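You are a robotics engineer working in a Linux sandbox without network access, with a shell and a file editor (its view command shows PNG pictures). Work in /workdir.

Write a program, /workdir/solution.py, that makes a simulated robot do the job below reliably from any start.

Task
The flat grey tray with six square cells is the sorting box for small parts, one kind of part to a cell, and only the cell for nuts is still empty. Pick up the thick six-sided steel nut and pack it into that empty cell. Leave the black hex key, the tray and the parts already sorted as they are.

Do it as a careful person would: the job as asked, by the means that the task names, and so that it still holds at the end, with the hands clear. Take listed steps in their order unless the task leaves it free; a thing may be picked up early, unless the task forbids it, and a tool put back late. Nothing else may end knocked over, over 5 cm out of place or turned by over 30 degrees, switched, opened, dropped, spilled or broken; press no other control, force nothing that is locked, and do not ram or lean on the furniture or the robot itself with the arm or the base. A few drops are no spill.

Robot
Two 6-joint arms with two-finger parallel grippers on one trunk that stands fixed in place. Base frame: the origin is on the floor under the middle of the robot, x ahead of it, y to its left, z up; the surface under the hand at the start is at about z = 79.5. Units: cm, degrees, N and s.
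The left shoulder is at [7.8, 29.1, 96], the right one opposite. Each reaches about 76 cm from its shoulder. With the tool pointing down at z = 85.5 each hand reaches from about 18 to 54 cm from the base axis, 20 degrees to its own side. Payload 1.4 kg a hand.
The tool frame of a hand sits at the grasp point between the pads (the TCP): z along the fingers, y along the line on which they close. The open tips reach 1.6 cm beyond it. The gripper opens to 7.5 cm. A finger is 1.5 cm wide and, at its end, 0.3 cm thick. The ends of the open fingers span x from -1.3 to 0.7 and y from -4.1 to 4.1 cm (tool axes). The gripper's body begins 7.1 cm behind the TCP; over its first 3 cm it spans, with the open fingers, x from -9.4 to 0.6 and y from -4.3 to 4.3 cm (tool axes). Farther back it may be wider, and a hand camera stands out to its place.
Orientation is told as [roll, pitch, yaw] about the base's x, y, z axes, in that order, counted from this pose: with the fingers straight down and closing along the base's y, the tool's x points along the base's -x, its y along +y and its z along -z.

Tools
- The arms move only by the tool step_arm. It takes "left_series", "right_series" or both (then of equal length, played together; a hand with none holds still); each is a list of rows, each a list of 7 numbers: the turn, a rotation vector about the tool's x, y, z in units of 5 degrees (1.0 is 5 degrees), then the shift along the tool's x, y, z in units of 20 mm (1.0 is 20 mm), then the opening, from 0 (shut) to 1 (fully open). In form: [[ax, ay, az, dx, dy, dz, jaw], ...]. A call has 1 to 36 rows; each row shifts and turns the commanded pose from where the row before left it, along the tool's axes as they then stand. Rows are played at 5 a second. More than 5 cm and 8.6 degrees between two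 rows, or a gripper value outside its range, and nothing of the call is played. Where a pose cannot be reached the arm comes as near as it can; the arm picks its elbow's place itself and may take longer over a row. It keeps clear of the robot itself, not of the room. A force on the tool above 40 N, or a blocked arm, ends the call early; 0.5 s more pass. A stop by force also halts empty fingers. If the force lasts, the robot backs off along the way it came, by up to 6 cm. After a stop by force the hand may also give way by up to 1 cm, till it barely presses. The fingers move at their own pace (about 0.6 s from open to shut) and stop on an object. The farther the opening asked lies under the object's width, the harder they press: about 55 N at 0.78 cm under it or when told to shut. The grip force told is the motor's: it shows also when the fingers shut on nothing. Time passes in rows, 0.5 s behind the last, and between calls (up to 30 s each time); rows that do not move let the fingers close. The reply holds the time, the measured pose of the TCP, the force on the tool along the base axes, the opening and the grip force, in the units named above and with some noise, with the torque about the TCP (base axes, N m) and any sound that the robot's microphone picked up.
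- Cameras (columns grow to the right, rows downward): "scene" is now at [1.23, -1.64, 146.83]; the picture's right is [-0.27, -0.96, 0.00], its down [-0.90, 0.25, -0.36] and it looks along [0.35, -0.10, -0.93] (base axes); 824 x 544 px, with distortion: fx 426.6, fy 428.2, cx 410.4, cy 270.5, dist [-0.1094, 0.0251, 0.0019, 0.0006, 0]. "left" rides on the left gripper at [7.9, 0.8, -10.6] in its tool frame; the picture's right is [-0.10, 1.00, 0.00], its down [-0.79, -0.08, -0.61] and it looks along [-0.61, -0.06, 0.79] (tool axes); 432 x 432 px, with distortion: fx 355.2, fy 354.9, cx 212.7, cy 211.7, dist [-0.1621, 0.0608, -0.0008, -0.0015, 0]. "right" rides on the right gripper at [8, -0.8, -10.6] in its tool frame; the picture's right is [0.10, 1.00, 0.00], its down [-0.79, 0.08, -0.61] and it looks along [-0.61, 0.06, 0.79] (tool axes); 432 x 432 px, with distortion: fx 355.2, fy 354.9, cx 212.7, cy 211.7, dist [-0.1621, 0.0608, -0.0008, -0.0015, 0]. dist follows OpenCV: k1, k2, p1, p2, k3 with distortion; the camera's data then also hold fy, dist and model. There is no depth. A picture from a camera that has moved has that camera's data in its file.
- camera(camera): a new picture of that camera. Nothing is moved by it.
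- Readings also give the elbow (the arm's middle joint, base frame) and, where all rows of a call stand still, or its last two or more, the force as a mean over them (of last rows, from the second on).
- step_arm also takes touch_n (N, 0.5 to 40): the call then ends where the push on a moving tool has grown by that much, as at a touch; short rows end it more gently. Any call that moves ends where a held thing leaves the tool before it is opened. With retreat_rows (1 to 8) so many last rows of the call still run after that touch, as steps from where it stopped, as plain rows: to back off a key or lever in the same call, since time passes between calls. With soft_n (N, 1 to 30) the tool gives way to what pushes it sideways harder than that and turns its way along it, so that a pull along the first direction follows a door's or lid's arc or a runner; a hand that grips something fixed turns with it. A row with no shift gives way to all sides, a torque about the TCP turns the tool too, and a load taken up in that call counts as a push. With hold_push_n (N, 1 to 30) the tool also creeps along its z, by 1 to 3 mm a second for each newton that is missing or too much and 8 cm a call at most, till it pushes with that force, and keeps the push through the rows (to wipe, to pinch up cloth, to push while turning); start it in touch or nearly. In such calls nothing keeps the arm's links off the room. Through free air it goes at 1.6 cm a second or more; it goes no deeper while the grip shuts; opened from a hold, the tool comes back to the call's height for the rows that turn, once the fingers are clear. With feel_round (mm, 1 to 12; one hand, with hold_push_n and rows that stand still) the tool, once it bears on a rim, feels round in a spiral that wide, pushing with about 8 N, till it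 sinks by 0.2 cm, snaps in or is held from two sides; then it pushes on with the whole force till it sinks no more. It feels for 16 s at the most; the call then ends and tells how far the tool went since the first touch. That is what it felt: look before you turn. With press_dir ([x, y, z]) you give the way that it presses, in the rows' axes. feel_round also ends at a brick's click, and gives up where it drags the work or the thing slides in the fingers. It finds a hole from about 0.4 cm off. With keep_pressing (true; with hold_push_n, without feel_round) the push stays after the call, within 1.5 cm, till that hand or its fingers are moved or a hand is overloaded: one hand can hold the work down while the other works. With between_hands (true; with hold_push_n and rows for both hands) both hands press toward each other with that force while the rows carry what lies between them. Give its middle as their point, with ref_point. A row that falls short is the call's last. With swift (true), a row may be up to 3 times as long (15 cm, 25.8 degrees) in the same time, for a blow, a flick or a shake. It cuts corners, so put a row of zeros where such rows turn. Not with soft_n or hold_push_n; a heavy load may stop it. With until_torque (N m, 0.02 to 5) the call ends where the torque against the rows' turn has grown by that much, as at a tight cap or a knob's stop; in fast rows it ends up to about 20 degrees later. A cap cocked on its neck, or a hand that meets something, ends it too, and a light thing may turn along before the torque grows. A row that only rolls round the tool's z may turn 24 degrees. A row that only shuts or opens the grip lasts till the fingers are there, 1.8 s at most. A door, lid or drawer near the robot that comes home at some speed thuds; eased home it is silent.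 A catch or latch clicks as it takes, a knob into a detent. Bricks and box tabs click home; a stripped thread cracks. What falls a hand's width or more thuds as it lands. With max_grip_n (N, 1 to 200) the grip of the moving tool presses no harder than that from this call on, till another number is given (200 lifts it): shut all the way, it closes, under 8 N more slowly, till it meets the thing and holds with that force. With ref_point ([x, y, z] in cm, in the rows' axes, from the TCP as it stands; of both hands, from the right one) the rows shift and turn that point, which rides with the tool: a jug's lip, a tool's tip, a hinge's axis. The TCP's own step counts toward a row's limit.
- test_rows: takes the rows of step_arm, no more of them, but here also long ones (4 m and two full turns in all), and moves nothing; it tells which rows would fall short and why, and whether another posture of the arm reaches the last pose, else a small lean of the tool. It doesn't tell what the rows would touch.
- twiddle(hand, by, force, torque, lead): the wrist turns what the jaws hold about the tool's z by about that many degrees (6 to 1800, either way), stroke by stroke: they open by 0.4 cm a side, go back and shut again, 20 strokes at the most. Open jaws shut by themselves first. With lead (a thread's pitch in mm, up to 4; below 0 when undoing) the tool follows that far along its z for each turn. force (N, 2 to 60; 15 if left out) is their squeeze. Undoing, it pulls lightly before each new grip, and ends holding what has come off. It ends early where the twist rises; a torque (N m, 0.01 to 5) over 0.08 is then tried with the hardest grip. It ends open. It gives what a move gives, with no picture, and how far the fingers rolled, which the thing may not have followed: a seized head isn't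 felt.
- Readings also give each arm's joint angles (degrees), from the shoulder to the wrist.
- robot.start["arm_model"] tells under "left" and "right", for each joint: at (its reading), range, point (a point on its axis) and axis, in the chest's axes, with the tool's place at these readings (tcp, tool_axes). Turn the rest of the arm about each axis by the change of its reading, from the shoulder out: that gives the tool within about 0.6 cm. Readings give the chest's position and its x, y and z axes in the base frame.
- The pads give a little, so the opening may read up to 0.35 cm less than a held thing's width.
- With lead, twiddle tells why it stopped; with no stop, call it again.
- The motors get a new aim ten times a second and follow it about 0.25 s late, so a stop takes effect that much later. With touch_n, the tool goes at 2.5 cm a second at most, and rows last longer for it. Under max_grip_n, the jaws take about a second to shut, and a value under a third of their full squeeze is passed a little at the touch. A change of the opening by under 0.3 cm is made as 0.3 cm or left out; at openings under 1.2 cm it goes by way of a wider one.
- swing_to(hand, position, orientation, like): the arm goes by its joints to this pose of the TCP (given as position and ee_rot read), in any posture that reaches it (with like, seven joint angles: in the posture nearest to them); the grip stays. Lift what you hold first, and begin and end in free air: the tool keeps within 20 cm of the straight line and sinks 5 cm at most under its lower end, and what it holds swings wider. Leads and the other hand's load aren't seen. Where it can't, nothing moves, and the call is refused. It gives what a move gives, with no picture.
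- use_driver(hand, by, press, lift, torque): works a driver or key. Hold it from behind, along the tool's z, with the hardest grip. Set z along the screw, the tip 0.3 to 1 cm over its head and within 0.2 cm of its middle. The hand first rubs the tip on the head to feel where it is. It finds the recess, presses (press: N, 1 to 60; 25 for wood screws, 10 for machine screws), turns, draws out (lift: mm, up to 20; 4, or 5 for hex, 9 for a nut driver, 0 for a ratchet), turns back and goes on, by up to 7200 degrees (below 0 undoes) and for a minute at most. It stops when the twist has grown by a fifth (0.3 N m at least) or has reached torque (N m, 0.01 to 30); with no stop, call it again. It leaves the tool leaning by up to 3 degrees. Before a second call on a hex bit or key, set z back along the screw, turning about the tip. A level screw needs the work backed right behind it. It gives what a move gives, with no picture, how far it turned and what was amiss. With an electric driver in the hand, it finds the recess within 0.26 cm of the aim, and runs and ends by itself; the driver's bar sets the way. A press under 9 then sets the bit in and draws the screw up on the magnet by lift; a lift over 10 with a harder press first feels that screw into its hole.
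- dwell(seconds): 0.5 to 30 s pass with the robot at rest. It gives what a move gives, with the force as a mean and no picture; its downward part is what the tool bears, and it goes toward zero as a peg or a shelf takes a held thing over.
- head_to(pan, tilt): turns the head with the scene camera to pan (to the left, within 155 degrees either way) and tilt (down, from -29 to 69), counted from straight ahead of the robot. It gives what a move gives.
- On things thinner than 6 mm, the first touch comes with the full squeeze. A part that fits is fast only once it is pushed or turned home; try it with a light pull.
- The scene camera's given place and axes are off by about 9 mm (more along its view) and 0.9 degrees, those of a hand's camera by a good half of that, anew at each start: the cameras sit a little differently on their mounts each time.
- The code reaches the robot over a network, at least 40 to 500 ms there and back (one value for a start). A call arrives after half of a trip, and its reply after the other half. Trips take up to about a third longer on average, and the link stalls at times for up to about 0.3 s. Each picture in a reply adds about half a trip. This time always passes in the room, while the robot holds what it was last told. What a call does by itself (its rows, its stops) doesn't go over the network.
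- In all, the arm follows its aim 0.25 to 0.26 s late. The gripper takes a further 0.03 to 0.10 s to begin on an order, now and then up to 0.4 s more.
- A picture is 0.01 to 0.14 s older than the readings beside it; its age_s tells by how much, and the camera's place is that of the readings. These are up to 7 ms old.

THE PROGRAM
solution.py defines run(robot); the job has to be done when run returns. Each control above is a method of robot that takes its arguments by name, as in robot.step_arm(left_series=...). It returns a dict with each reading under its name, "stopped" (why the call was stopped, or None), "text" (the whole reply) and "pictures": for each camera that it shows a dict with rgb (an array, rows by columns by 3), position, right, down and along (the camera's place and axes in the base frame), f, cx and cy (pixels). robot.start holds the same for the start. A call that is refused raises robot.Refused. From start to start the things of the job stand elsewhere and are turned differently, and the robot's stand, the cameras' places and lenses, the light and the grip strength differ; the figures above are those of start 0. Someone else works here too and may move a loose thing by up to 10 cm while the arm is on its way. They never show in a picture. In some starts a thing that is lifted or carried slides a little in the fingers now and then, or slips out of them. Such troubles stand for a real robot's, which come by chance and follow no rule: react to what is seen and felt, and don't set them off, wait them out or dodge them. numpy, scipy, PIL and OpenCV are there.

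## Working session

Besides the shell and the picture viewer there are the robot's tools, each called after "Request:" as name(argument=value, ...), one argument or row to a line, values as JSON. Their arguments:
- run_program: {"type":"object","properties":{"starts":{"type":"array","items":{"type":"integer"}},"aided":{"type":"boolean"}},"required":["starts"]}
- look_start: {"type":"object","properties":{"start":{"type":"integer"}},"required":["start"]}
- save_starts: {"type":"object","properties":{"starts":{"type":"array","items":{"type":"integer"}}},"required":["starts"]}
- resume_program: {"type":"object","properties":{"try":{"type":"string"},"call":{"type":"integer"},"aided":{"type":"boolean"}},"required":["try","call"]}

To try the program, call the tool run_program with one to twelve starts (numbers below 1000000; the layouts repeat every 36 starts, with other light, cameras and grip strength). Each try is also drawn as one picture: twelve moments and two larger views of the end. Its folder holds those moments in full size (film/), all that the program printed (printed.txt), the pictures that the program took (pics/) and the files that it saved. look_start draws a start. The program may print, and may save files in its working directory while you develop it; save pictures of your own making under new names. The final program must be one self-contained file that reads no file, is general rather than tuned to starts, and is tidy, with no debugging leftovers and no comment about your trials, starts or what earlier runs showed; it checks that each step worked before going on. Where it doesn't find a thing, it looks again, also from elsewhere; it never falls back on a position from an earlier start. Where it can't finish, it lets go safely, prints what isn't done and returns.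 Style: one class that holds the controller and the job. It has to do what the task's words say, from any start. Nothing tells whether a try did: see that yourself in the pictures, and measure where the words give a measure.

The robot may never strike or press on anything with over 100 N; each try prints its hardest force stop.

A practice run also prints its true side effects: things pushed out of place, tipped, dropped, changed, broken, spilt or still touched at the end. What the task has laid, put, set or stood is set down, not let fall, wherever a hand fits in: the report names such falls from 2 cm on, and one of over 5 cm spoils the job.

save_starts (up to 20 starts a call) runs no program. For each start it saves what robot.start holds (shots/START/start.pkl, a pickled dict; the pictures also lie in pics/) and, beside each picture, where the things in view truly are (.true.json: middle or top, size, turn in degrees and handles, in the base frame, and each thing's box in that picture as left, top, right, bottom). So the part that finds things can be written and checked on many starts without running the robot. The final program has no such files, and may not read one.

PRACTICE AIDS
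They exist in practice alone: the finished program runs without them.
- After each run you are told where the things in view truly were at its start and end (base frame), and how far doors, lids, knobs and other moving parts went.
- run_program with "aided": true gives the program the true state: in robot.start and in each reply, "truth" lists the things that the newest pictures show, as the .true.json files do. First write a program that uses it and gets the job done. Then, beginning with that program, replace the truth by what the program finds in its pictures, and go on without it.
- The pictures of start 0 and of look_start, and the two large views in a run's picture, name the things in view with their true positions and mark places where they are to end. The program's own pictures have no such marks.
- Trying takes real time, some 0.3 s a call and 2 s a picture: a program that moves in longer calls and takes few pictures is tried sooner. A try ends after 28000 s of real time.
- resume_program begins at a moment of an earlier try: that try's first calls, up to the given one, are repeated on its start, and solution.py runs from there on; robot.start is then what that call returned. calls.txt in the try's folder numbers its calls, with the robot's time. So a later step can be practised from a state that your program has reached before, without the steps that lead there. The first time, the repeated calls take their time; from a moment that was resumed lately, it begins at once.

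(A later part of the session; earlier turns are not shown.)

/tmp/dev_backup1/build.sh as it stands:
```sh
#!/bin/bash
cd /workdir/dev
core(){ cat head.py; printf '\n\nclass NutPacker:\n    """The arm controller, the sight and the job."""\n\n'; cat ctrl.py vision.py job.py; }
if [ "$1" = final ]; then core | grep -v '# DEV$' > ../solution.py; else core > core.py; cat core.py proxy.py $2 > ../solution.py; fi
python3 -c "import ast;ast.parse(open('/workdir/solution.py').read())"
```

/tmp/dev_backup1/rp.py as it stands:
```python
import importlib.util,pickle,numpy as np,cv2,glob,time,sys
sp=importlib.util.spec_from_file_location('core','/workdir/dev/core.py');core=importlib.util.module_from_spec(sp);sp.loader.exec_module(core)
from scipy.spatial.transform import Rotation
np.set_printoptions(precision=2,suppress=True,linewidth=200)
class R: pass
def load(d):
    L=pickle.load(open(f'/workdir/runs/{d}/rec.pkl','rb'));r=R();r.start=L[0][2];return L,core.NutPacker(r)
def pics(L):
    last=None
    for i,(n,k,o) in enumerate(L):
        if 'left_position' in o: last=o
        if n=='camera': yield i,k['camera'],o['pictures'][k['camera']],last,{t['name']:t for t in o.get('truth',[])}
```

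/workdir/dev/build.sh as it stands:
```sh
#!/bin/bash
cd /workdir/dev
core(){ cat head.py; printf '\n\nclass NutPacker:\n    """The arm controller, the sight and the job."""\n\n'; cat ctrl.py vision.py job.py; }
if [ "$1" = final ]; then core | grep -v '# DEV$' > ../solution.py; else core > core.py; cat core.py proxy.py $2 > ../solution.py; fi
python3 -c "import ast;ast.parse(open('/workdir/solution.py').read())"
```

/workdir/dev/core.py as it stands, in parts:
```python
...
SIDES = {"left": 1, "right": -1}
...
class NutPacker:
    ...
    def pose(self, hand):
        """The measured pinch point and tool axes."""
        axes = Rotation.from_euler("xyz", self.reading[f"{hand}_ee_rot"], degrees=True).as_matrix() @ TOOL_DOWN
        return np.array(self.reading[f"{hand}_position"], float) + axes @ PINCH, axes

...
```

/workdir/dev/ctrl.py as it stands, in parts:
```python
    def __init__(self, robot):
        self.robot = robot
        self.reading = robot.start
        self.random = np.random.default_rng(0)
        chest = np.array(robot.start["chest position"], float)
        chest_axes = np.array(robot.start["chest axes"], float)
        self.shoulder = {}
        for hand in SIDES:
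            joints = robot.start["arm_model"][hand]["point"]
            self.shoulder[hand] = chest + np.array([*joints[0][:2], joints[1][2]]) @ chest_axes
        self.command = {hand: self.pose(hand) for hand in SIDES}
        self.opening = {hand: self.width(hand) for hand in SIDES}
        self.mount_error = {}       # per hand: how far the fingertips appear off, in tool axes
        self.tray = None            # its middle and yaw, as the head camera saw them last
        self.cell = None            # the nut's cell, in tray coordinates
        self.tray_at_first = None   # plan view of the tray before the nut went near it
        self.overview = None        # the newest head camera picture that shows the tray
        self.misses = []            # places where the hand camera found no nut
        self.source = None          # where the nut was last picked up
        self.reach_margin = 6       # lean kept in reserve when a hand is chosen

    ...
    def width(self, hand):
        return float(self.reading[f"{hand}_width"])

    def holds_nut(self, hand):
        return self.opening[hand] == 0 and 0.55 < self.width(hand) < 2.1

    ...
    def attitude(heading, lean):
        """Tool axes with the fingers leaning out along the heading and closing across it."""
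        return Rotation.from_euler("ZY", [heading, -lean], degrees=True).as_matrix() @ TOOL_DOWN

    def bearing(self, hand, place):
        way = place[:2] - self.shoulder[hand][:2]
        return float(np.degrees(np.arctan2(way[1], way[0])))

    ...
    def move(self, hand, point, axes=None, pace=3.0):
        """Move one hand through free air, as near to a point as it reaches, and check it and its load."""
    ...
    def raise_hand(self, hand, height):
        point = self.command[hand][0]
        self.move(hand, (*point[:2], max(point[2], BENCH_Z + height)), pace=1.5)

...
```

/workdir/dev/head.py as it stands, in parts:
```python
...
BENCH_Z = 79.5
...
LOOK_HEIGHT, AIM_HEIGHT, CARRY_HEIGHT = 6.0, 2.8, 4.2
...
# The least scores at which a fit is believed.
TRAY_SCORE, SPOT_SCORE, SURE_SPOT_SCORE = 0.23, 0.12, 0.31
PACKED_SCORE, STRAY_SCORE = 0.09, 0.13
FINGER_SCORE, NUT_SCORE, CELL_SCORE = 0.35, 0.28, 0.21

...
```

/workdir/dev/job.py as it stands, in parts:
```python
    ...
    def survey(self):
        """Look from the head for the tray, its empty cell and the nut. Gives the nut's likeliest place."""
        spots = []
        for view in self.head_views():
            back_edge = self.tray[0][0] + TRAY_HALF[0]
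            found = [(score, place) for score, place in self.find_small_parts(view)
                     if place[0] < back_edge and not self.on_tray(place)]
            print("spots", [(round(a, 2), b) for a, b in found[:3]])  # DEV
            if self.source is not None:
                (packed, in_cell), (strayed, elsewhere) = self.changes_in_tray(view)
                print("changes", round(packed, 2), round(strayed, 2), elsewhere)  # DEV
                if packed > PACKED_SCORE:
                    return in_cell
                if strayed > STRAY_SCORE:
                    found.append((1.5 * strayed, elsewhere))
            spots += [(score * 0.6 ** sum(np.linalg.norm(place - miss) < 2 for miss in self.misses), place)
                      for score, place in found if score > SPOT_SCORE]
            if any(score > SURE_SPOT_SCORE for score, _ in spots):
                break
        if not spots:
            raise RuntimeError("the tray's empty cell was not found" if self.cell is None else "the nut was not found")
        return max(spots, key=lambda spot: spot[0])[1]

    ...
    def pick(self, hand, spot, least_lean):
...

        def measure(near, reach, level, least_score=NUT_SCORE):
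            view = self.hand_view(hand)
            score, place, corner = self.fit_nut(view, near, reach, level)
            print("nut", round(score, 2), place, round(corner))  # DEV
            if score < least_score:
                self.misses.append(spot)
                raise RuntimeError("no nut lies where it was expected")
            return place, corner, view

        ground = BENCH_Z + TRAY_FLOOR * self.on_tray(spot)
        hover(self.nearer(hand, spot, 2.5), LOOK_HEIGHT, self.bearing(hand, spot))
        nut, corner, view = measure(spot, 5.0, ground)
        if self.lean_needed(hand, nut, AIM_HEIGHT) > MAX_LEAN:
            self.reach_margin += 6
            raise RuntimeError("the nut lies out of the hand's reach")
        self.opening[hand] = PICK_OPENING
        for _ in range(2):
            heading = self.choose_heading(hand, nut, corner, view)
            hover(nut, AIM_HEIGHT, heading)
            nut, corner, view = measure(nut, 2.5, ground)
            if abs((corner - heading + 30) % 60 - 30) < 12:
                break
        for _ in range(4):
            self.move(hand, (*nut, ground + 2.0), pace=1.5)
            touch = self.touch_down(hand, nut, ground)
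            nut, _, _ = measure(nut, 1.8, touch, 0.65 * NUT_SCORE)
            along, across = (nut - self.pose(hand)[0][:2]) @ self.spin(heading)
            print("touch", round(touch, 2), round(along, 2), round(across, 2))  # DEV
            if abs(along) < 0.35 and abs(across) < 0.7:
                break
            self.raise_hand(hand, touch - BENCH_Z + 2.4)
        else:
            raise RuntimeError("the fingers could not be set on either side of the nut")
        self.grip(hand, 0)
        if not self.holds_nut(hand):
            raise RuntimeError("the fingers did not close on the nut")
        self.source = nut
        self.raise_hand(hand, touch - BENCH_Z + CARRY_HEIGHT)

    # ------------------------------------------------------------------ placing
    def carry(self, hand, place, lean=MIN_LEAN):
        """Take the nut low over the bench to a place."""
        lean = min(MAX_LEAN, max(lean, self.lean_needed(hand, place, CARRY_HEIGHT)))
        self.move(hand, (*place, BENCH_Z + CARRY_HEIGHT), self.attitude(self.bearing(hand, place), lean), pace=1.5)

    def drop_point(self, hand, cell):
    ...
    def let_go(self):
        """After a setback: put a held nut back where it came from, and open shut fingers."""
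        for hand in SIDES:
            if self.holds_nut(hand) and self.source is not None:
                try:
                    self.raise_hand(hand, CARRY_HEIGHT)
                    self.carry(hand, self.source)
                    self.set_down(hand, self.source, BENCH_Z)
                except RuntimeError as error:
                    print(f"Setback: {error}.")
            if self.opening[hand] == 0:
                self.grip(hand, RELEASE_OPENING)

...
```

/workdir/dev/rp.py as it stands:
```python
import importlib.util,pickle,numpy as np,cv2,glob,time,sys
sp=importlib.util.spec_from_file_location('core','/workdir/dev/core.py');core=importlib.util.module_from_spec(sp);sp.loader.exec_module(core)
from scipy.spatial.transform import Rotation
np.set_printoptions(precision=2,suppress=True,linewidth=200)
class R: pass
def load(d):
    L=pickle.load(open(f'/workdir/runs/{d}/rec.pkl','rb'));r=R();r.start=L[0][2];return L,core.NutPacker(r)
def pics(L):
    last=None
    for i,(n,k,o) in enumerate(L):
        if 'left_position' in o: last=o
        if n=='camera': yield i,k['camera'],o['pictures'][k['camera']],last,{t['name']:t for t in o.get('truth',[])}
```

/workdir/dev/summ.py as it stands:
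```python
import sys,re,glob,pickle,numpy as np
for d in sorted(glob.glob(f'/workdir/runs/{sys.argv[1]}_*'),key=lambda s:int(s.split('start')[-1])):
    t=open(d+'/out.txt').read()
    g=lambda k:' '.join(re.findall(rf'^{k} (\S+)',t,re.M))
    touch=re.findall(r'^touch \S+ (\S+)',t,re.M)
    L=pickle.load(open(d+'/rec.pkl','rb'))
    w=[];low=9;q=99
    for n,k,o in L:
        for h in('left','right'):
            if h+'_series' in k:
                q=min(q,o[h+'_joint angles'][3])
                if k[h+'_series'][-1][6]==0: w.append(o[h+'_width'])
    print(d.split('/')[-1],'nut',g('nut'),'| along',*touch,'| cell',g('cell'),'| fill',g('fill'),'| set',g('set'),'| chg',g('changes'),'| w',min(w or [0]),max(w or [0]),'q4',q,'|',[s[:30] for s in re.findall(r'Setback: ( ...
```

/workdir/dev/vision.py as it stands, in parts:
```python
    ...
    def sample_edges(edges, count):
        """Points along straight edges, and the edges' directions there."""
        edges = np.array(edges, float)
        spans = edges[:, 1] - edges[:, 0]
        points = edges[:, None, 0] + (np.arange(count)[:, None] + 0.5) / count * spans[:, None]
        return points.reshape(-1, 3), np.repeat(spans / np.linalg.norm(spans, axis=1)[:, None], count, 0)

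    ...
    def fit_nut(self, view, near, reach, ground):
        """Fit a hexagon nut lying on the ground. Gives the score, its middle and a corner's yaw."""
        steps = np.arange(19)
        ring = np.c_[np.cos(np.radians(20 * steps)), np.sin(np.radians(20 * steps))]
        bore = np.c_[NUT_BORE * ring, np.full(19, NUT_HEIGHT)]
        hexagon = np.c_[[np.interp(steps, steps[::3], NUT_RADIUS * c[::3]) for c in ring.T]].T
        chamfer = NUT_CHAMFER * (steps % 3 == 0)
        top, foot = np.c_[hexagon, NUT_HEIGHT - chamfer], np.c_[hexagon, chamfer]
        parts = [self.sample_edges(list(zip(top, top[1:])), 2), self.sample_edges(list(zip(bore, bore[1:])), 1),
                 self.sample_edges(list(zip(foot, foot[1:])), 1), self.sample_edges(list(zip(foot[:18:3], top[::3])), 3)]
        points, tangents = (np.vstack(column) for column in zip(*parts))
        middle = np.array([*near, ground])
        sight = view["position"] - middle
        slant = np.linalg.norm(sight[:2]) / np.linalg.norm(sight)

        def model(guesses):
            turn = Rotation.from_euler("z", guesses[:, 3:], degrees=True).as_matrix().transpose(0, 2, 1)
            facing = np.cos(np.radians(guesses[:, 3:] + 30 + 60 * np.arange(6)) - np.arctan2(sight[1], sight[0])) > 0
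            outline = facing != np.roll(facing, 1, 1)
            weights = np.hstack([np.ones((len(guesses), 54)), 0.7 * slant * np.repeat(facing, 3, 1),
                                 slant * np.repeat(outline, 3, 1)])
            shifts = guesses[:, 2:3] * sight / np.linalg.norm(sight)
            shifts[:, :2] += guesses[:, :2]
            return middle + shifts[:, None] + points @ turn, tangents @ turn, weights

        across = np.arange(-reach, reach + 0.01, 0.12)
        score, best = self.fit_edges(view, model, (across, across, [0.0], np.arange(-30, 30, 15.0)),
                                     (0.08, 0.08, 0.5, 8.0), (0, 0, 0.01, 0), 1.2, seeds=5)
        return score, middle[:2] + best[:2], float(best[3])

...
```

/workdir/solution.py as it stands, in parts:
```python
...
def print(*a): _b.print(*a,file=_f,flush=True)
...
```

View /tmp/a.png

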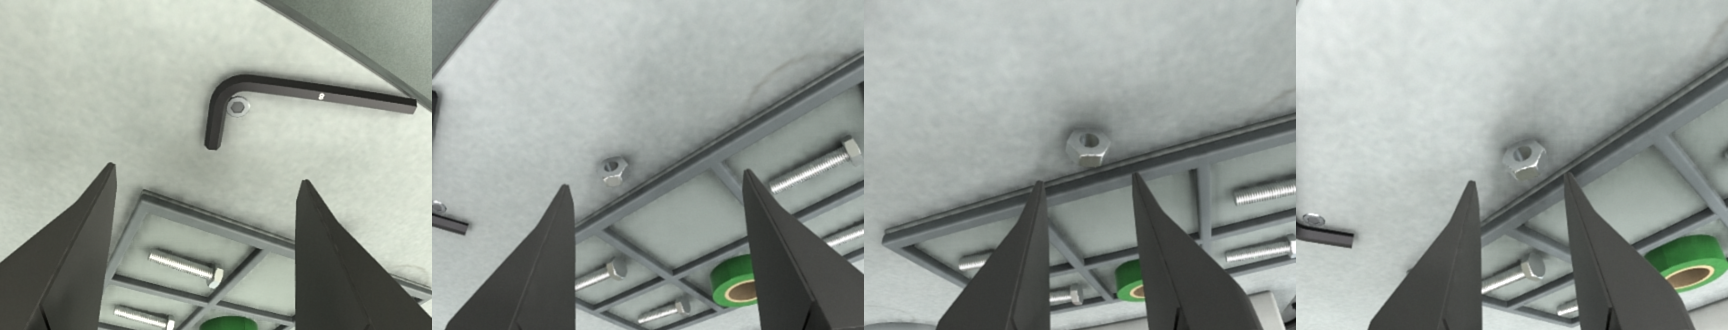

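```bash
cd /workdir/dev && python3 - <<'E'
def sub(f,a,b):
    s=open(f).read(); assert s.count(a)==1,(f,a,s.count(a)); open(f,'w').write(s.replace(a,b))
sub('ctrl.py','0.55 < self.width(hand) < 2.1','1.2 < self.width(hand) < 2.1')
sub('ctrl.py','''        self.misses = []            # places where the hand camera found no nut
''','''        self.spots = []             # the nut-like spots in that picture
        self.misses = []            # places that proved not to be the nut's
''')
sub('job.py','''            print("spots", ''','''            self.spots = [place for _, place in found]
            print("spots", ''')
sub('job.py','''        self.source = nut
''','''        self.source = nut
        self.misses += 2 * [place for place in self.spots if np.linalg.norm(place - spot) > 2.5]
''')
sub('job.py','def measure(near, reach, level, least_score=NUT_SCORE):','def measure(near, reach, level, least_score):')
sub('job.py','measure(spot, 5.0, ground)','measure(spot, 5.0, ground, NUT_SCORE_AFAR)')
sub('job.py','measure(nut, 2.5, ground)','measure(nut, 2.5, ground, NUT_SCORE_NEAR)')
sub('job.py','0.65 * NUT_SCORE)','NUT_SCORE_IN_SHADE)')
sub('head.py','SURE_SPOT_SCORE = 0.23, 0.12, 0.31','SURE_SPOT_SCORE = 0.23, 0.06, 0.31')
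sub('head.py','FINGER_SCORE, NUT_SCORE, CELL_SCORE = 0.35, 0.28, 0.21','''NUT_SCORE_AFAR, NUT_SCORE_NEAR, NUT_SCORE_IN_SHADE = 0.31, 0.26, 0.17
FINGER_SCORE, CELL_SCORE = 0.35, 0.21''')
E
./build.sh final; cat ../solution.py | awk 'length>120{print FILENAME": long line "FNR}'; wc ../solution.py; sed -n 1,75p ../solution.py; sed -n '/def hand_view/,$p' ../solution.py | sed -n 1,30p; python3 -m pyflakes ../solution.py 2>&1 | head
```

```text
-: long line 376
  706  4479 38422 ../solution.py
"""Pack the loose steel nut into the empty cell of the six-cell sorting tray.

The head camera finds the tray, its empty cell and the nut. The hand camera then
measures nut and cell against the fingertips that it sees in the same picture, and
heights are found by touch. Lengths are in cm and angles in degrees, in the base frame.
"""
import cv2
import numpy as np
from scipy import ndimage
from scipy.spatial.transform import Rotation

# The work. Tray coordinates run along its short side, then along its long side.
BENCH_Z = 79.5
NUT_RADIUS, NUT_BORE, NUT_HEIGHT, NUT_CHAMFER = 0.92, 0.41, 0.8, 0.09
TRAY_HALF = (10.0, 14.5)
TRAY_HEIGHT, TRAY_FLOOR, CELL_HALF = 1.07, 0.4, 4.32
CELLS = np.array([(a, b) for a in (-4.75, 4.75) for b in (-9.3, 0.0, 9.3)])

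# The robot. Points are in tool axes, from the TCP.
SIDES = {"left": 1, "right": -1}
TOOL_DOWN = np.diag([-1.0, 1.0, -1.0])
PINCH = np.array([0.1, 0.0, 1.3])       # where the middle of the nut is held
TIP = np.array([0.65, 0.0, 1.6])        # the edge of the fingertips that touches first
WRIST = np.array([-4.36, 0.0, -24.0])
ARM_LENGTH = 50.1                       # shoulder to wrist, with the elbow still well bent
SHOULDER_OFFSET, FULL_OPENING = 2.0, 7.5

# The way of working.
MIN_LEAN, EASY_LEAN, MAX_LEAN = 8, 30, 42
PICK_OPENING, RELEASE_OPENING = 3.8, 2.9
LOOK_HEIGHT, AIM_HEIGHT, CARRY_HEIGHT = 6.0, 2.8, 4.2
HEAD_VIEWS = [(0, 52), (20, 56), (-20, 56), (0, 64)]
ATTEMPTS = 9

# The least scores at which a fit is believed.
TRAY_SCORE, SPOT_SCORE, SURE_SPOT_SCORE = 0.23, 0.06, 0.31
PACKED_SCORE, STRAY_SCORE = 0.09, 0.13
NUT_SCORE_AFAR, NUT_SCORE_NEAR, NUT_SCORE_IN_SHADE = 0.31, 0.26, 0.17
FINGER_SCORE, CELL_SCORE = 0.35, 0.21

# The most that an empty cell's floor may vary in a picture.
BARE_FROM_HEAD, BARE_FROM_HAND = 0.2, 0.35


class NutPacker:
    """The arm controller, the sight and the job."""

    def __init__(self, robot):
        self.robot = robot
        self.reading = robot.start
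        self.random = np.random.default_rng(0)
        chest = np.array(robot.start["chest position"], float)
        chest_axes = np.array(robot.start["chest axes"], float)
        self.shoulder = {}
        for hand in SIDES:
            joints = robot.start["arm_model"][hand]["point"]
            self.shoulder[hand] = chest + np.array([*joints[0][:2], joints[1][2]]) @ chest_axes
        self.command = {hand: self.pose(hand) for hand in SIDES}
        self.opening = {hand: self.width(hand) for hand in SIDES}
        self.mount_error = {}       # per hand: how far the fingertips appear off, in tool axes
        self.tray = None            # its middle and yaw, as the head camera saw them last
        self.cell = None            # the nut's cell, in tray coordinates
        self.tray_at_first = None   # plan view of the tray before the nut went near it
        self.overview = None        # the newest head camera picture that shows the tray
        self.spots = []             # the nut-like spots in that picture
        self.misses = []            # places that proved not to be the nut's
        self.source = None          # where the nut was last picked up
        self.reach_margin = 6       # lean kept in reserve when a hand is chosen

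    # ------------------------------------------------------------------ arms

    def pose(self, hand):
        """The measured pinch point and tool axes."""
        axes = Rotation.from_euler("xyz", self.reading[f"{hand}_ee_rot"], degrees=True).as_matrix() @ TOOL_DOWN
        return np.array(self.reading[f"{hand}_position"], float) + axes @ PINCH, axes
    def hand_view(self, hand):
        """A picture from the hand camera, its place corrected by where the fingertips show."""
        view = dict(self.robot.camera(camera=hand)["pictures"][hand])
        point, axes = self.pose(hand)
        if self.opening[hand] > 0:
            score, error = self.fit_fingers(view, point - axes @ PINCH, axes, self.width(hand))
            if score > FINGER_SCORE:
                self.mount_error.setdefault(hand, []).append(error)
        view["position"] = view["position"] - axes @ np.median(self.mount_error.get(hand, [np.zeros(3)]), 0)
        return view

    def clutter_at_fingers(self, view, nut, heading):
        """The share of the ground under the open fingers that is not bare."""
        image, places = self.plan_view(view, nut, (3.2, 3.2), 0.1, BENCH_Z + NUT_HEIGHT / 2, heading)
        grey = cv2.GaussianBlur(image.mean(2), (0, 0), 1.0)
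        along, across = np.abs((places - nut) @ self.spin(heading)).transpose(2, 0, 1)
        ground = np.median(grey[(np.hypot(along, across) > 1.3) & (np.hypot(along, across) < 2.4)])
        under = (along < 1.1) & (across > 1.4) & (across < PICK_OPENING / 2 + 1.0)
        return float(np.clip((np.abs(grey[under] - ground) - 0.15) / 0.15, 0, 1).mean())

    # ------------------------------------------------------------------ the survey

    def in_base(self, local):
        middle, yaw = self.tray
        return middle + self.spin(yaw) @ local

    def in_tray(self, place):
        middle, yaw = self.tray
        return (place - middle) @ self.spin(yaw)
python3.13: No module named pyflakes
```

```bash
cd /workdir/dev && sed -n 376p ../solution.py && ./build.sh dev && cat > t16.py <<'E'
from rp import *
from core import *
import os
o=[]
for d in sorted(os.listdir('../runs')):
    if d[:3] not in('008','009'): continue
    L,P=load(d);z=[]
    for i,(n,k,r) in enumerate(L):
        if 'left_position' in r: P.reading=r
        tr={t['name']:t for t in r.get('truth',[])}
        for h in SIDES:
            if 1.2<P.width(h)<2 and 'nut' in tr and n=='step_arm' and P.pose(h)[0][2]>82.9:
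                z.append(tr['nut']['foot_top_z'][0]-79.5)
    o.append(f'{d[9:]}:{min(z):.1f}-{max(z):.1f}')
print(*o)
E
python3 t16.py
```

```text
                 self.sample_edges(list(zip(foot, foot[1:])), 1), self.sample_edges(list(zip(foot[:18:3], top[::3])), 3)]
11:2.1-3.4 12:3.8-3.8 13:3.7-4.0 14:3.9-4.3 15:3.1-4.3 16:2.5-3.5 17:2.6-3.5 18:3.0-3.8 19:3.0-3.6 20:2.8-4.0 6:5.4-5.4 7:2.4-3.4 21:2.9-3.9 22:3.3-4.2 23:2.6-4.0 24:2.9-3.8 25:3.1-3.5 26:2.4-3.4 27:2.9-4.1 28:3.1-3.9 29:3.0-3.7 30:3.5-4.5 31:3.2-3.5 32:3.1-4.3
```

```bash
cd /workdir/dev && python3 - <<'E'
def sub(f,a,b):
    s=open(f).read(); assert s.count(a)==1,(f,a,s.count(a)); open(f,'w').write(s.replace(a,b))
sub('vision.py','''        parts = [self.sample_edges(list(zip(top, top[1:])), 2), self.sample_edges(list(zip(bore, bore[1:])), 1),
                 self.sample_edges(list(zip(foot, foot[1:])), 1), self.sample_edges(list(zip(foot[:18:3], top[::3])), 3)]
''','''        parts = [self.sample_edges(list(zip(starts, ends)), count) for starts, ends, count in (
            (top, top[1:], 2), (bore, bore[1:], 1), (foot, foot[1:], 1), (foot[:18:3], top[::3], 3))]
''')
sub('head.py','6.0, 2.8, 4.2','6.0, 2.8, 3.9')
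sub('ctrl.py','''        self.reach_margin = 6 ''','''        self.sag = 0.0              # how much higher the hand read there than it truly was
        self.reach_margin = 6 ''')
sub('job.py','''        self.source = nut
''','''        self.source, self.sag = nut, np.clip(touch - ground, -0.6, 0.6)
''')
sub('job.py','self.raise_hand(hand, touch - BENCH_Z + CARRY_HEIGHT)','self.raise_hand(hand, ground - BENCH_Z + self.sag + CARRY_HEIGHT)')
sub('job.py','''        self.move(hand, (*place, BENCH_Z + CARRY_HEIGHT), self.attitude(self.bearing(hand, place), lean), pace=1.5)
''','''        axes = self.attitude(self.bearing(hand, place), lean)
        self.move(hand, (*place, BENCH_Z + self.sag + CARRY_HEIGHT), axes, pace=1.5)
''')
sub('job.py','self.raise_hand(hand, CARRY_HEIGHT)','self.raise_hand(hand, self.sag + CARRY_HEIGHT)')
E
./build.sh dev
```

```text
(no output)
```

Request:
run_program(
  starts=[42,43,44,47,52,66,69,70],
  aided=true,
)

```text
start 42: the program ran to its end; ended at 198 s after 120 calls; force stops 0; side effects: none; picture: runs/011_start42/film.png
truly, at the start (base frame, cm): nut middle [51.1, 5.6, 79.9], turned -165.0 degrees; middle front tray well top [60.3, -10.9, 79.8], turned -90.0 degrees; hex key middle [47.5, -13.4, 79.9], turned -165.0 degrees; bolt middle [60.2, -20.1, 80.8], turned -90.0 degrees; bolt middle [60.3, -1.5, 80.8], turned -90.0 degrees; six-well puck tray middle [65.0, -10.9, 80.1], turned -90.0 degrees; insulating tape middle [69.8, -10.9, 80.8], turned -90.0 degrees; puck carrier middle [69.5, 24.0, 80.1], turned -90.0 degrees; bolt middle [69.8, -20.1, 80.8], turned -90.0 degrees; bolt middle [69.8, -1.7, 80.8], turned -90.0 degrees
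truly, at the end (base frame, cm): nut middle [52.3, -1.2, 80.3], turned -159.0 degrees; middle front tray well top [60.3, -10.9, 79.8], turned -90.0 degrees; hex key middle [47.5, -13.4, 79.9], turned -165.0 degrees
truly, parts that move: start button slides from 0 (shut) to 4 (open) mm: -0 at the start, -0 to -0 on the way, -0 at the end; stop button slides from 0 (shut) to 4 (open) mm: -0 at the start, -0 to -0 on the way, -0 at the end; reset button slides from 0 (shut) to 4 (open) mm: -0 at the start, -0 to -0 on the way, -0 at the end; jog button slides from 0 (shut) to 4 (open) mm: -0 at the start, -0 to -0 on the way, -0 at the end; read button slides from 0 (shut) to 4 (open) mm: -0 at the start, -0 to -0 on the way, -0 at the end; zero button slides from 0 (shut) to 4 (open) mm: -0 at the start, -0 to -0 on the way, -0 at the end

start 43: the program ran to its end; ended at 79 s after 54 calls; force stops 0; side effects: none; picture: runs/011_start43/film.png
truly, at the start (base frame, cm): nut middle [44.9, 1.9, 79.9], turned 148.0 degrees; middle front tray well top [65.3, -12.7, 79.8], turned -90.0 degrees; hex key middle [51.2, -33.5, 79.9], turned -172.0 degrees; bolt middle [65.2, -21.9, 80.8], turned -90.0 degrees; bolt middle [65.3, -3.3, 80.8], turned -90.0 degrees; six-well puck tray middle [70.0, -12.7, 80.1], turned -90.0 degrees
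truly, at the end (base frame, cm): nut middle [64.8, -13.0, 80.3], turned 135.0 degrees; middle front tray well top [65.3, -12.7, 79.8], turned -90.0 degrees; hex key middle [51.2, -33.5, 79.9], turned -172.0 degrees
truly, parts that move: stop button slides from 0 (shut) to 4 (open) mm: -0 at the start, -0 to -0 on the way, -0 at the end; start button slides from 0 (shut) to 4 (open) mm: -0 at the start, -0 to -0 on the way, -0 at the end; reset button slides from 0 (shut) to 4 (open) mm: -0 at the start, -0 to -0 on the way, -0 at the end; jog button slides from 0 (shut) to 4 (open) mm: -0 at the start, -0 to -0 on the way, -0 at the end; read button slides from 0 (shut) to 4 (open) mm: -0 at the start, -0 to -0 on the way, -0 at the end; zero button slides from 0 (shut) to 4 (open) mm: -0 at the start, -0 to -0 on the way, -0 at the end

start 44: the program ran to its end; ended at 60 s after 38 calls; force stops 0; side effects: none; picture: runs/011_start44/film.png
truly, at the start (base frame, cm): nut middle [43.5, 9.7, 79.9], turned 101.0 degrees; middle front tray well top [65.3, -4.1, 79.8], turned -90.0 degrees; hex key middle [44.8, -13.7, 79.9], turned -75.0 degrees; bolt middle [65.3, 5.3, 80.8], turned -90.0 degrees; bolt middle [65.2, -13.3, 80.8], turned -90.0 degrees
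truly, at the end (base frame, cm): nut middle [64.4, -4.6, 80.3], turned 84.0 degrees; middle front tray well top [65.3, -4.1, 79.8], turned -90.0 degrees; hex key middle [44.8, -13.7, 79.9], turned -75.0 degrees
truly, parts that move: jog button slides from 0 (shut) to 4 (open) mm: -0 at the start, -0 to -0 on the way, -0 at the end; reset button slides from 0 (shut) to 4 (open) mm: -0 at the start, -0 to -0 on the way, -0 at the end; read button slides from 0 (shut) to 4 (open) mm: -0 at the start, -0 to -0 on the way, -0 at the end; stop button slides from 0 (shut) to 4 (open) mm: -0 at the start, -0 to -0 on the way, -0 at the end; zero button slides from 0 (shut) to 4 (open) mm: -0 at the start, -0 to -0 on the way, -0 at the end; start button slides from 0 (shut) to 4 (open) mm: -0 at the start, -0 to -0 on the way, -0 at the end

start 47: the program ran to its end; ended at 65 s after 51 calls; force stops 0; side effects: none; picture: runs/011_start47/film.png
truly, at the start (base frame, cm): nut middle [52.5, -4.2, 79.9], turned -158.0 degrees; middle front tray well top [60.3, -6.3, 79.8], turned -90.0 degrees; hex key middle [45.8, -25.0, 79.9], turned -82.0 degrees; bolt middle [60.2, -15.5, 80.8], turned -90.0 degrees; bolt middle [60.3, 3.1, 80.8], turned -90.0 degrees; six-well puck tray middle [65.0, -6.3, 80.1], turned -90.0 degrees
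truly, at the end (base frame, cm): nut middle [60.1, -6.3, 80.3], turned -156.0 degrees; middle front tray well top [60.3, -6.2, 79.8], turned -90.0 degrees; hex key middle [45.8, -25.0, 79.9], turned -82.0 degrees
truly, parts that move: jog button slides from 0 (shut) to 4 (open) mm: -0 at the start, -0 to -0 on the way, -0 at the end; reset button slides from 0 (shut) to 4 (open) mm: -0 at the start, -0 to -0 on the way, -0 at the end; read button slides from 0 (shut) to 4 (open) mm: -0 at the start, -0 to -0 on the way, -0 at the end; stop button slides from 0 (shut) to 4 (open) mm: -0 at the start, -0 to -0 on the way, -0 at the end; zero button slides from 0 (shut) to 4 (open) mm: -0 at the start, -0 to -0 on the way, -0 at the end; start button slides from 0 (shut) to 4 (open) mm: -0 at the start, -0 to -0 on the way, -0 at the end

start 52: the program ran to its end; ended at 53 s after 38 calls; force stops 0; side effects: none; picture: runs/011_start52/film.png
truly, at the start (base frame, cm): nut middle [39.5, 16.8, 79.9], turned 130.0 degrees; middle front tray well top [60.3, 3.3, 79.8], turned -90.0 degrees; hex key middle [47.0, -17.5, 79.9], turned -160.0 degrees; bolt middle [60.3, 12.7, 80.8], turned -90.0 degrees; bolt middle [60.2, -5.9, 80.8], turned -90.0 degrees; six-well puck tray middle [65.0, 3.3, 80.1], turned -90.0 degrees; puck carrier middle [69.5, 29.0, 80.1], turned -90.0 degrees; bolt middle [69.8, 12.5, 80.8], turned -90.0 degrees
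truly, at the end (base frame, cm): nut middle [60.0, 3.7, 80.3], turned 95.0 degrees; middle front tray well top [60.3, 3.3, 79.8], turned -90.0 degrees; hex key middle [47.0, -17.5, 79.9], turned -160.0 degrees
truly, parts that move: start button slides from 0 (shut) to 4 (open) mm: -0 at the start, -0 to -0 on the way, -0 at the end; stop button slides from 0 (shut) to 4 (open) mm: -0 at the start, -0 to -0 on the way, -0 at the end; reset button slides from 0 (shut) to 4 (open) mm: -0 at the start, -0 to -0 on the way, -0 at the end; jog button slides from 0 (shut) to 4 (open) mm: -0 at the start, -0 to -0 on the way, -0 at the end; read button slides from 0 (shut) to 4 (open) mm: -0 at the start, -0 to -0 on the way, -0 at the end; zero button slides from 0 (shut) to 4 (open) mm: -0 at the start, -0 to -0 on the way, -0 at the end; direction switch turns from -30 (shut) to 30 (open) degrees: -30 at the start, -30 to -30 on the way, -30 at the end

start 66: the program ran to its end; ended at 71 s after 46 calls; force stops 0; side effects: none; picture: runs/011_start66/film.png
truly, at the start (base frame, cm): nut middle [38.3, 0.0, 79.9], turned -46.0 degrees; middle front tray well top [60.3, 4.3, 79.8], turned -90.0 degrees; hex key middle [45.3, -12.4, 79.9], turned 121.0 degrees; bolt middle [60.2, -4.9, 80.8], turned -90.0 degrees; bolt middle [60.3, 13.7, 80.8], turned -90.0 degrees; six-well puck tray middle [65.0, 4.3, 80.1], turned -90.0 degrees; bolt middle [69.8, -4.9, 80.8], turned -90.0 degrees
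truly, at the end (base frame, cm): nut middle [60.2, 4.6, 80.3], turned -22.0 degrees; middle front tray well top [60.3, 4.3, 79.8], turned -90.0 degrees; hex key middle [45.3, -12.4, 79.9], turned 121.0 degrees
truly, parts that move: stop button slides from 0 (shut) to 4 (open) mm: -0 at the start, -0 to -0 on the way, -0 at the end; reset button slides from 0 (shut) to 4 (open) mm: -0 at the start, -0 to -0 on the way, -0 at the end; start button slides from 0 (shut) to 4 (open) mm: -0 at the start, -0 to -0 on the way, -0 at the end; jog button slides from 0 (shut) to 4 (open) mm: -0 at the start, -0 to -0 on the way, -0 at the end; read button slides from 0 (shut) to 4 (open) mm: -0 at the start, -0 to -0 on the way, -0 at the end; zero button slides from 0 (shut) to 4 (open) mm: -0 at the start, -0 to -0 on the way, -0 at the end; direction switch turns from -30 (shut) to 30 (open) degrees: -30 at the start, -30 to -30 on the way, -30 at the end

start 69: the program ran to its end; ended at 48 s after 38 calls; force stops 0; side effects: none; picture: runs/011_start69/film.png
truly, at the start (base frame, cm): nut middle [40.9, 15.5, 79.9], turned -116.0 degrees; middle front tray well top [53.2, 0.0, 79.8], turned -90.0 degrees; hex key middle [42.6, -11.0, 79.9], turned 79.0 degrees; bolt middle [53.1, -9.2, 80.8], turned -90.0 degrees; bolt middle [53.2, 9.4, 80.8], turned -90.0 degrees; six-well puck tray middle [57.9, 0.0, 80.1], turned -90.0 degrees; bolt middle [62.7, 9.2, 80.8], turned -90.0 degrees; bolt middle [62.7, -9.2, 80.8], turned -90.0 degrees; insulating tape middle [62.7, 0.0, 80.8], turned -90.0 degrees; puck carrier middle [69.5, 29.0, 80.1], turned -90.0 degrees
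truly, at the end (base frame, cm): nut middle [53.1, 0.3, 80.3], turned -151.0 degrees; middle front tray well top [53.2, 0.0, 79.8], turned -90.0 degrees; hex key middle [42.6, -11.0, 79.9], turned 79.0 degrees
truly, parts that move: start button slides from 0 (shut) to 4 (open) mm: -0 at the start, -0 to -0 on the way, -0 at the end; stop button slides from 0 (shut) to 4 (open) mm: -0 at the start, -0 to -0 on the way, -0 at the end; reset button slides from 0 (shut) to 4 (open) mm: -0 at the start, -0 to -0 on the way, -0 at the end; jog button slides from 0 (shut) to 4 (open) mm: -0 at the start, -0 to -0 on the way, -0 at the end; read button slides from 0 (shut) to 4 (open) mm: -0 at the start, -0 to -0 on the way, -0 at the end

start 70: the program ran to its end; ended at 77 s after 42 calls; force stops 0; side effects: none; picture: runs/011_start70/film.png
truly, at the start (base frame, cm): nut middle [46.6, 14.0, 79.9], turned 160.0 degrees; middle front tray well top [60.3, -5.2, 79.8], turned -90.0 degrees; hex key middle [41.4, -26.8, 79.9], turned -91.0 degrees; bolt middle [60.3, 4.2, 80.8], turned -90.0 degrees; bolt middle [60.2, -14.4, 80.8], turned -90.0 degrees; six-well puck tray middle [65.0, -5.2, 80.1], turned -90.0 degrees
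truly, at the end (base frame, cm): nut middle [60.6, -5.5, 80.3], turned 141.0 degrees; middle front tray well top [60.3, -5.2, 79.8], turned -90.0 degrees; hex key middle [41.4, -26.8, 79.9], turned -91.0 degrees
truly, parts that move: start button slides from 0 (shut) to 4 (open) mm: -0 at the start, -0 to -0 on the way, -0 at the end; stop button slides from 0 (shut) to 4 (open) mm: -0 at the start, -0 to -0 on the way, -0 at the end; reset button slides from 0 (shut) to 4 (open) mm: -0 at the start, -0 to -0 on the way, -0 at the end; jog button slides from 0 (shut) to 4 (open) mm: -0 at the start, -0 to -0 on the way, -0 at the end; read button slides from 0 (shut) to 4 (open) mm: -0 at the start, -0 to -0 on the way, -0 at the end; zero button slides from 0 (shut) to 4 (open) mm: -0 at the start, -0 to -0 on the way, -0 at the end
```

```bash
cd /workdir/dev && python3 summ.py 011; cat ../runs/011_start42/out.txt | sed 's/array//g; s/np.float64//g' | cut -c1-230 | grep -v '^changes'| head -70; python3 - <<'E'
from rp import *
L,P=load('011_start42');last=None
for i,(n,k,r) in enumerate(L):
    tr={t['name']:t for t in r.get('truth',[])}
    if 'nut' in tr:
        s=(tr['nut']['centre'],tr['nut']['tilt'])
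        if s!=last: print(i,n,s,r.get('left_width'),r.get('right_width'),r.get('stopped'))
        last=s
E
```

```text
011_start42 nut 0.48 0.45 0.49 0.42 0.16 0.27 0.23 0.23 0.24 | along 0.02 | cell  | fill  | set  | chg 0.0 0.0 0.02 0.02 0.02 0.02 0.02 0.02 0.02 0.02 0.02 0.07 0.0 0.01 0.02 0.04 0.01 0.0 0.01 0.01 0.02 0.03 0.01 0.01 0.02 0.01 0.02 0.06 0.01 0.01 0.01 0.01 0.01 0.01 0.01 0.02 | w 0.0 1.52 q4 39.7 | ['a move was stopped in row 6 (r', 'no nut lies where it was expec', 'the hand did not get to its pl', 'no nut lies where it was expec', 'no nut lies where it was expec', 'the hand did not get to its pl', 'no nut lies where it was expec', 'no nut lies where it was expec', 'the hand did not get to its pl'] Not done
011_start43 nut 0.59 0.1 0.61 0.51 0.57 0.58 | along -0.52 -0.21 | cell 0.38 0.33 | fill 0.09 | set 0.48 | chg 0.29 | w 1.51 1.58 q4 41.1 | ['no nut lies where it was expec'] Done: th
011_start44 nut 0.62 0.61 0.64 | along -0.02 | cell 0.37 0.37 | fill 0.07 | set 0.16 | chg 0.39 | w 1.52 1.52 q4 40.7 | [] Done: th
011_start47 nut 0.56 0.56 0.65 0.64 | along -0.58 -0.03 | cell 0.33 0.35 | fill 0.06 | set -0.01 | chg 0.28 | w 1.51 1.54 q4 41.9 | [] Done: th
011_start52 nut 0.48 0.46 0.47 | along -0.26 | cell 0.3 0.28 | fill 0.03 | set 0.41 | chg 0.37 | w 1.51 1.54 q4 41.9 | [] Done: th
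011_start66 nut 0.52 0.11 0.51 0.47 0.43 | along 0.12 | cell 0.34 0.34 | fill 0.05 | set 0.02 | chg 0.26 | w 1.52 1.52 q4 40.9 | ['no nut lies where it was expec'] Done: th
011_start69 nut 0.52 0.53 0.38 | along -0.19 | cell 0.34 0.32 | fill 0.14 | set 0.09 | chg 0.28 | w 1.51 1.53 q4 41.7 | [] Done: th
011_start70 nut 0.12 0.63 0.63 0.66 | along -0.11 | cell 0.33 0.29 | fill 0.06 | set 0.57 | chg 0.26 | w 1.5 1.5 q4 42.5 | ['no nut lies where it was expec'] Done: th
spots [(0.39, ([52.2,  7.2])), (0.14, ([ 41.55, -15.6 ])), (0.06, ([53.25, -8.7 ]))]
survey [52.2  7.2] (([65.4, -9.2]), 0.0) [-4.75  0.  ]
fetch {'left': 19, 'right': 36} {'left': 44, 'right': 27} right right
nut 0.48 [51.27  4.51] -44
nut 0.45 [51.34  4.51] 8
nut 0.49 [51.35  4.52] 7
touch 79.31 0.02 0.01
Setback: a move was stopped in row 6 (right hand): the held thing left the tool; the commanded pose is now the measured one.
spots [(0.14, ([ 41.55, -15.6 ])), (0.05, ([52.35, -7.95])), (0.04, ([53.25,  0.  ]))]
spots [(0.14, ([ 41.1, -15. ])), (0.04, ([72.15, 39.15])), (0.04, ([51.9 , -7.35]))]
spots [(0.15, ([ 41.85, -16.05])), (0.08, ([22.05, -7.65])), (0.06, ([53.55, -9.15]))]
spots [(0.13, ([ 41.25, -15.45])), (0.1, ([52.95, -8.7 ])), (0.03, ([53.1 , -0.15]))]
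survey [22.05 -7.65] (([65.2, -9.2]), 0.0) [-4.75  0.  ]
fetch {'left': 14, 'right': 14} {'left': 43, 'right': 27} right right
nut 0.42 [24.44 -3.88] -1
nut 0.16 [24.37 -1.22] 5
Setback: no nut lies where it was expected.
spots [(0.14, ([ 41.55, -15.6 ])), (0.04, ([53.25, -8.7 ])), (0.03, ([53.25, -0.15]))]
spots [(0.12, ([ 40.95, -15.  ])), (0.06, ([52.65,  0.3 ])), (0.03, ([51.9 , -7.35]))]
spots [(0.14, ([ 41.85, -16.05])), (0.08, ([22.05, 34.65])), (0.06, ([22.05, 33.45]))]
spots [(0.13, ([ 41.25, -15.45])), (0.12, ([52.95, -8.7 ])), (0.03, ([53.25, -0.15]))]
survey [22.05 34.65] (([65.2, -9. ]), 0.0) [-4.75  0.  ]
fetch {'left': 14, 'right': 53} {'left': 43, 'right': 27} left right
Setback: the hand did not get to its place.
spots [(0.11, ([ 41.7, -15.6])), (0.04, ([53.25, -8.7 ]))]
spots [(0.13, ([ 40.95, -15.  ])), (0.05, ([51.9 , -7.35])), (0.03, ([72.  , 39.15]))]
spots [(0.15, ([ 41.85, -16.05])), (0.06, ([22.05, 33.45])), (0.04, ([22.05, 34.65]))]
spots [(0.13, ([ 41.25, -15.45])), (0.06, ([52.95, -8.7 ])), (0.05, ([52.95,  0.15]))]
survey [ 41.85 -16.05] (([65., -9.]), 0.5) [-4.75  0.  ]
fetch {'left': 34, 'right': 14} {'left': 43, 'right': 26} right right
nut 0.27 [ 41.81 -17.04] 26
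Setback: no nut lies where it was expected.
spots [(0.13, ([ 41.7 , -15.45])), (0.06, ([53.25, -8.7 ])), (0.04, ([ 45. , -14.1]))]
spots [(0.16, ([ 40.95, -15.  ])), (0.06, ([52.65,  0.3 ])), (0.03, ([51.9 , -7.35]))]
spots [(0.14, ([ 41.85, -16.05])), (0.05, ([53.55, -0.45])), (0.05, ([52.65, -8.4 ]))]
spots [(0.11, ([ 41.25, -15.45])), (0.07, ([52.95,  0.15])), (0.05, ([52.95, -8.7 ]))]
survey [52.95  0.15] (([65.2, -9.2]), 0.5) [-4.75  0.  ]
fetch {'left': 28, 'right': 28} {'left': 44, 'right': 27} right right
nut 0.23 [50.26 -3.39] -28
Setback: no nut lies where it was expected.
spots [(0.12, ([ 41.7, -15.6])), (0.05, ([53.25, -8.7 ])), (0.02, ([54.15,  9.45]))]
spots [(0.13, ([ 40.95, -15.  ])), (0.05, ([72.15, 39.15])), (0.03, ([47.4,  5.7]))]
spots [(0.15, ([ 41.85, -16.05])), (0.07, ([53.55, -9.3 ])), (0.06, ([22.05, 33.45]))]
spots [(0.13, ([ 41.25, -15.45])), (0.11, ([52.95, -8.7 ])), (0.03, ([53.1 , -0.15]))]
survey [22.05 33.45] (([65.2, -9.2]), 0.0) [-4.75  0.  ]
fetch {'left': 14, 'right': 50} {'left': 43, 'right': 27} left right
Setback: the hand did not get to its place.
spots [(0.14, ([ 41.7 , -15.45])), (0.05, ([52.35, -7.95])), (0.03, ([ 45. , -14.1]))]
spots [(0.15, ([ 40.95, -15.  ])), (0.05, ([52.65, -8.25])), (0.05, ([52.8 ,  0.15]))]
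spots [(0.15, ([ 41.85, -16.05])), (0.06, ([22.05, 34.65])), (0.05, ([22.05, 33.45]))]
spots [(0.13, ([52.95, -8.7 ])), (0.13, ([ 41.25, -15.3 ])), (0.03, ([53.25, -0.15]))]
survey [52.95 -8.7 ] (([65.2, -9.2]), 0.0) [-4.75  0.  ]
fetch {'left': 39, 'right': 19} {'left': 43, 'right': 27} right right
nut 0.23 [50.22 -3.63] 24
Setback: no nut lies where it was expected.
spots [(0.13, ([ 41.55, -15.45])), (0.04, ([53.25, -8.7 ])), (0.03, ([ 45. , -14.1]))]
spots [(0.16, ([ 40.95, -15.  ])), (0.04, ([52.65,  0.3 ])), (0.03, ([72.15, 39.15]))]
spots [(0.12, ([ 41.85, -16.05])), (0.05, ([53.55, -0.45])), (0.04, ([52.65, -8.4 ]))]
spots [(0.14, ([ 41.25, -15.45])), (0.1, ([52.95,  0.15])), (0.06, ([52.05, -7.8 ]))]
survey [52.95  0.15] (([65., -9.]), 0.5) [-4.75  0.  ]
fetch {'left': 28, 'right': 28} {'left': 43, 'right': 26} right right
nut 0.24 [50.29 -3.43] -39
Setback: no nut lies where it was expected.
spots [(0.11, ([ 41.7, -15.6])), (0.04, ([52.65, -7.8 ])), (0.04, ([ 45. , -14.1]))]
spots [(0.13, ([ 40.95, -15.  ])), (0.05, ([52.65,  0.3 ])), (0.04, ([51.9 , -7.35]))]
spots [(0.17, ([22.05, 34.65])), (0.15, ([ 41.85, -16.05])), (0.05, ([53.55, -9.15]))]
spots [(0.12, ([ 41.25, -15.45])), (0.07, ([52.05, -7.8 ])), (0.04, ([53.1 , -0.15]))]
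survey [22.05 34.65] (([65.2, -9.2]), 0.0) [-4.75  0.  ]
fetch {'left': 14, 'right': 53} {'left': 43, 'right': 27} left right
Setback: the hand did not get to its place.
0 start ([51.1, 5.6, 79.9], 0) 7.5 7.5 None
19 step_arm ([51.1, 5.5, 79.9], 0) 7.5 1.52 None
20 step_arm ([50.6, 5.1, 81.6], 3) 7.5 1.52 None
21 step_arm ([52.3, -1.2, 80.3], 90) 7.5 0.0 stopped in row 6 (right hand): the held thing left the tool; the commanded pose is now the measured one
```

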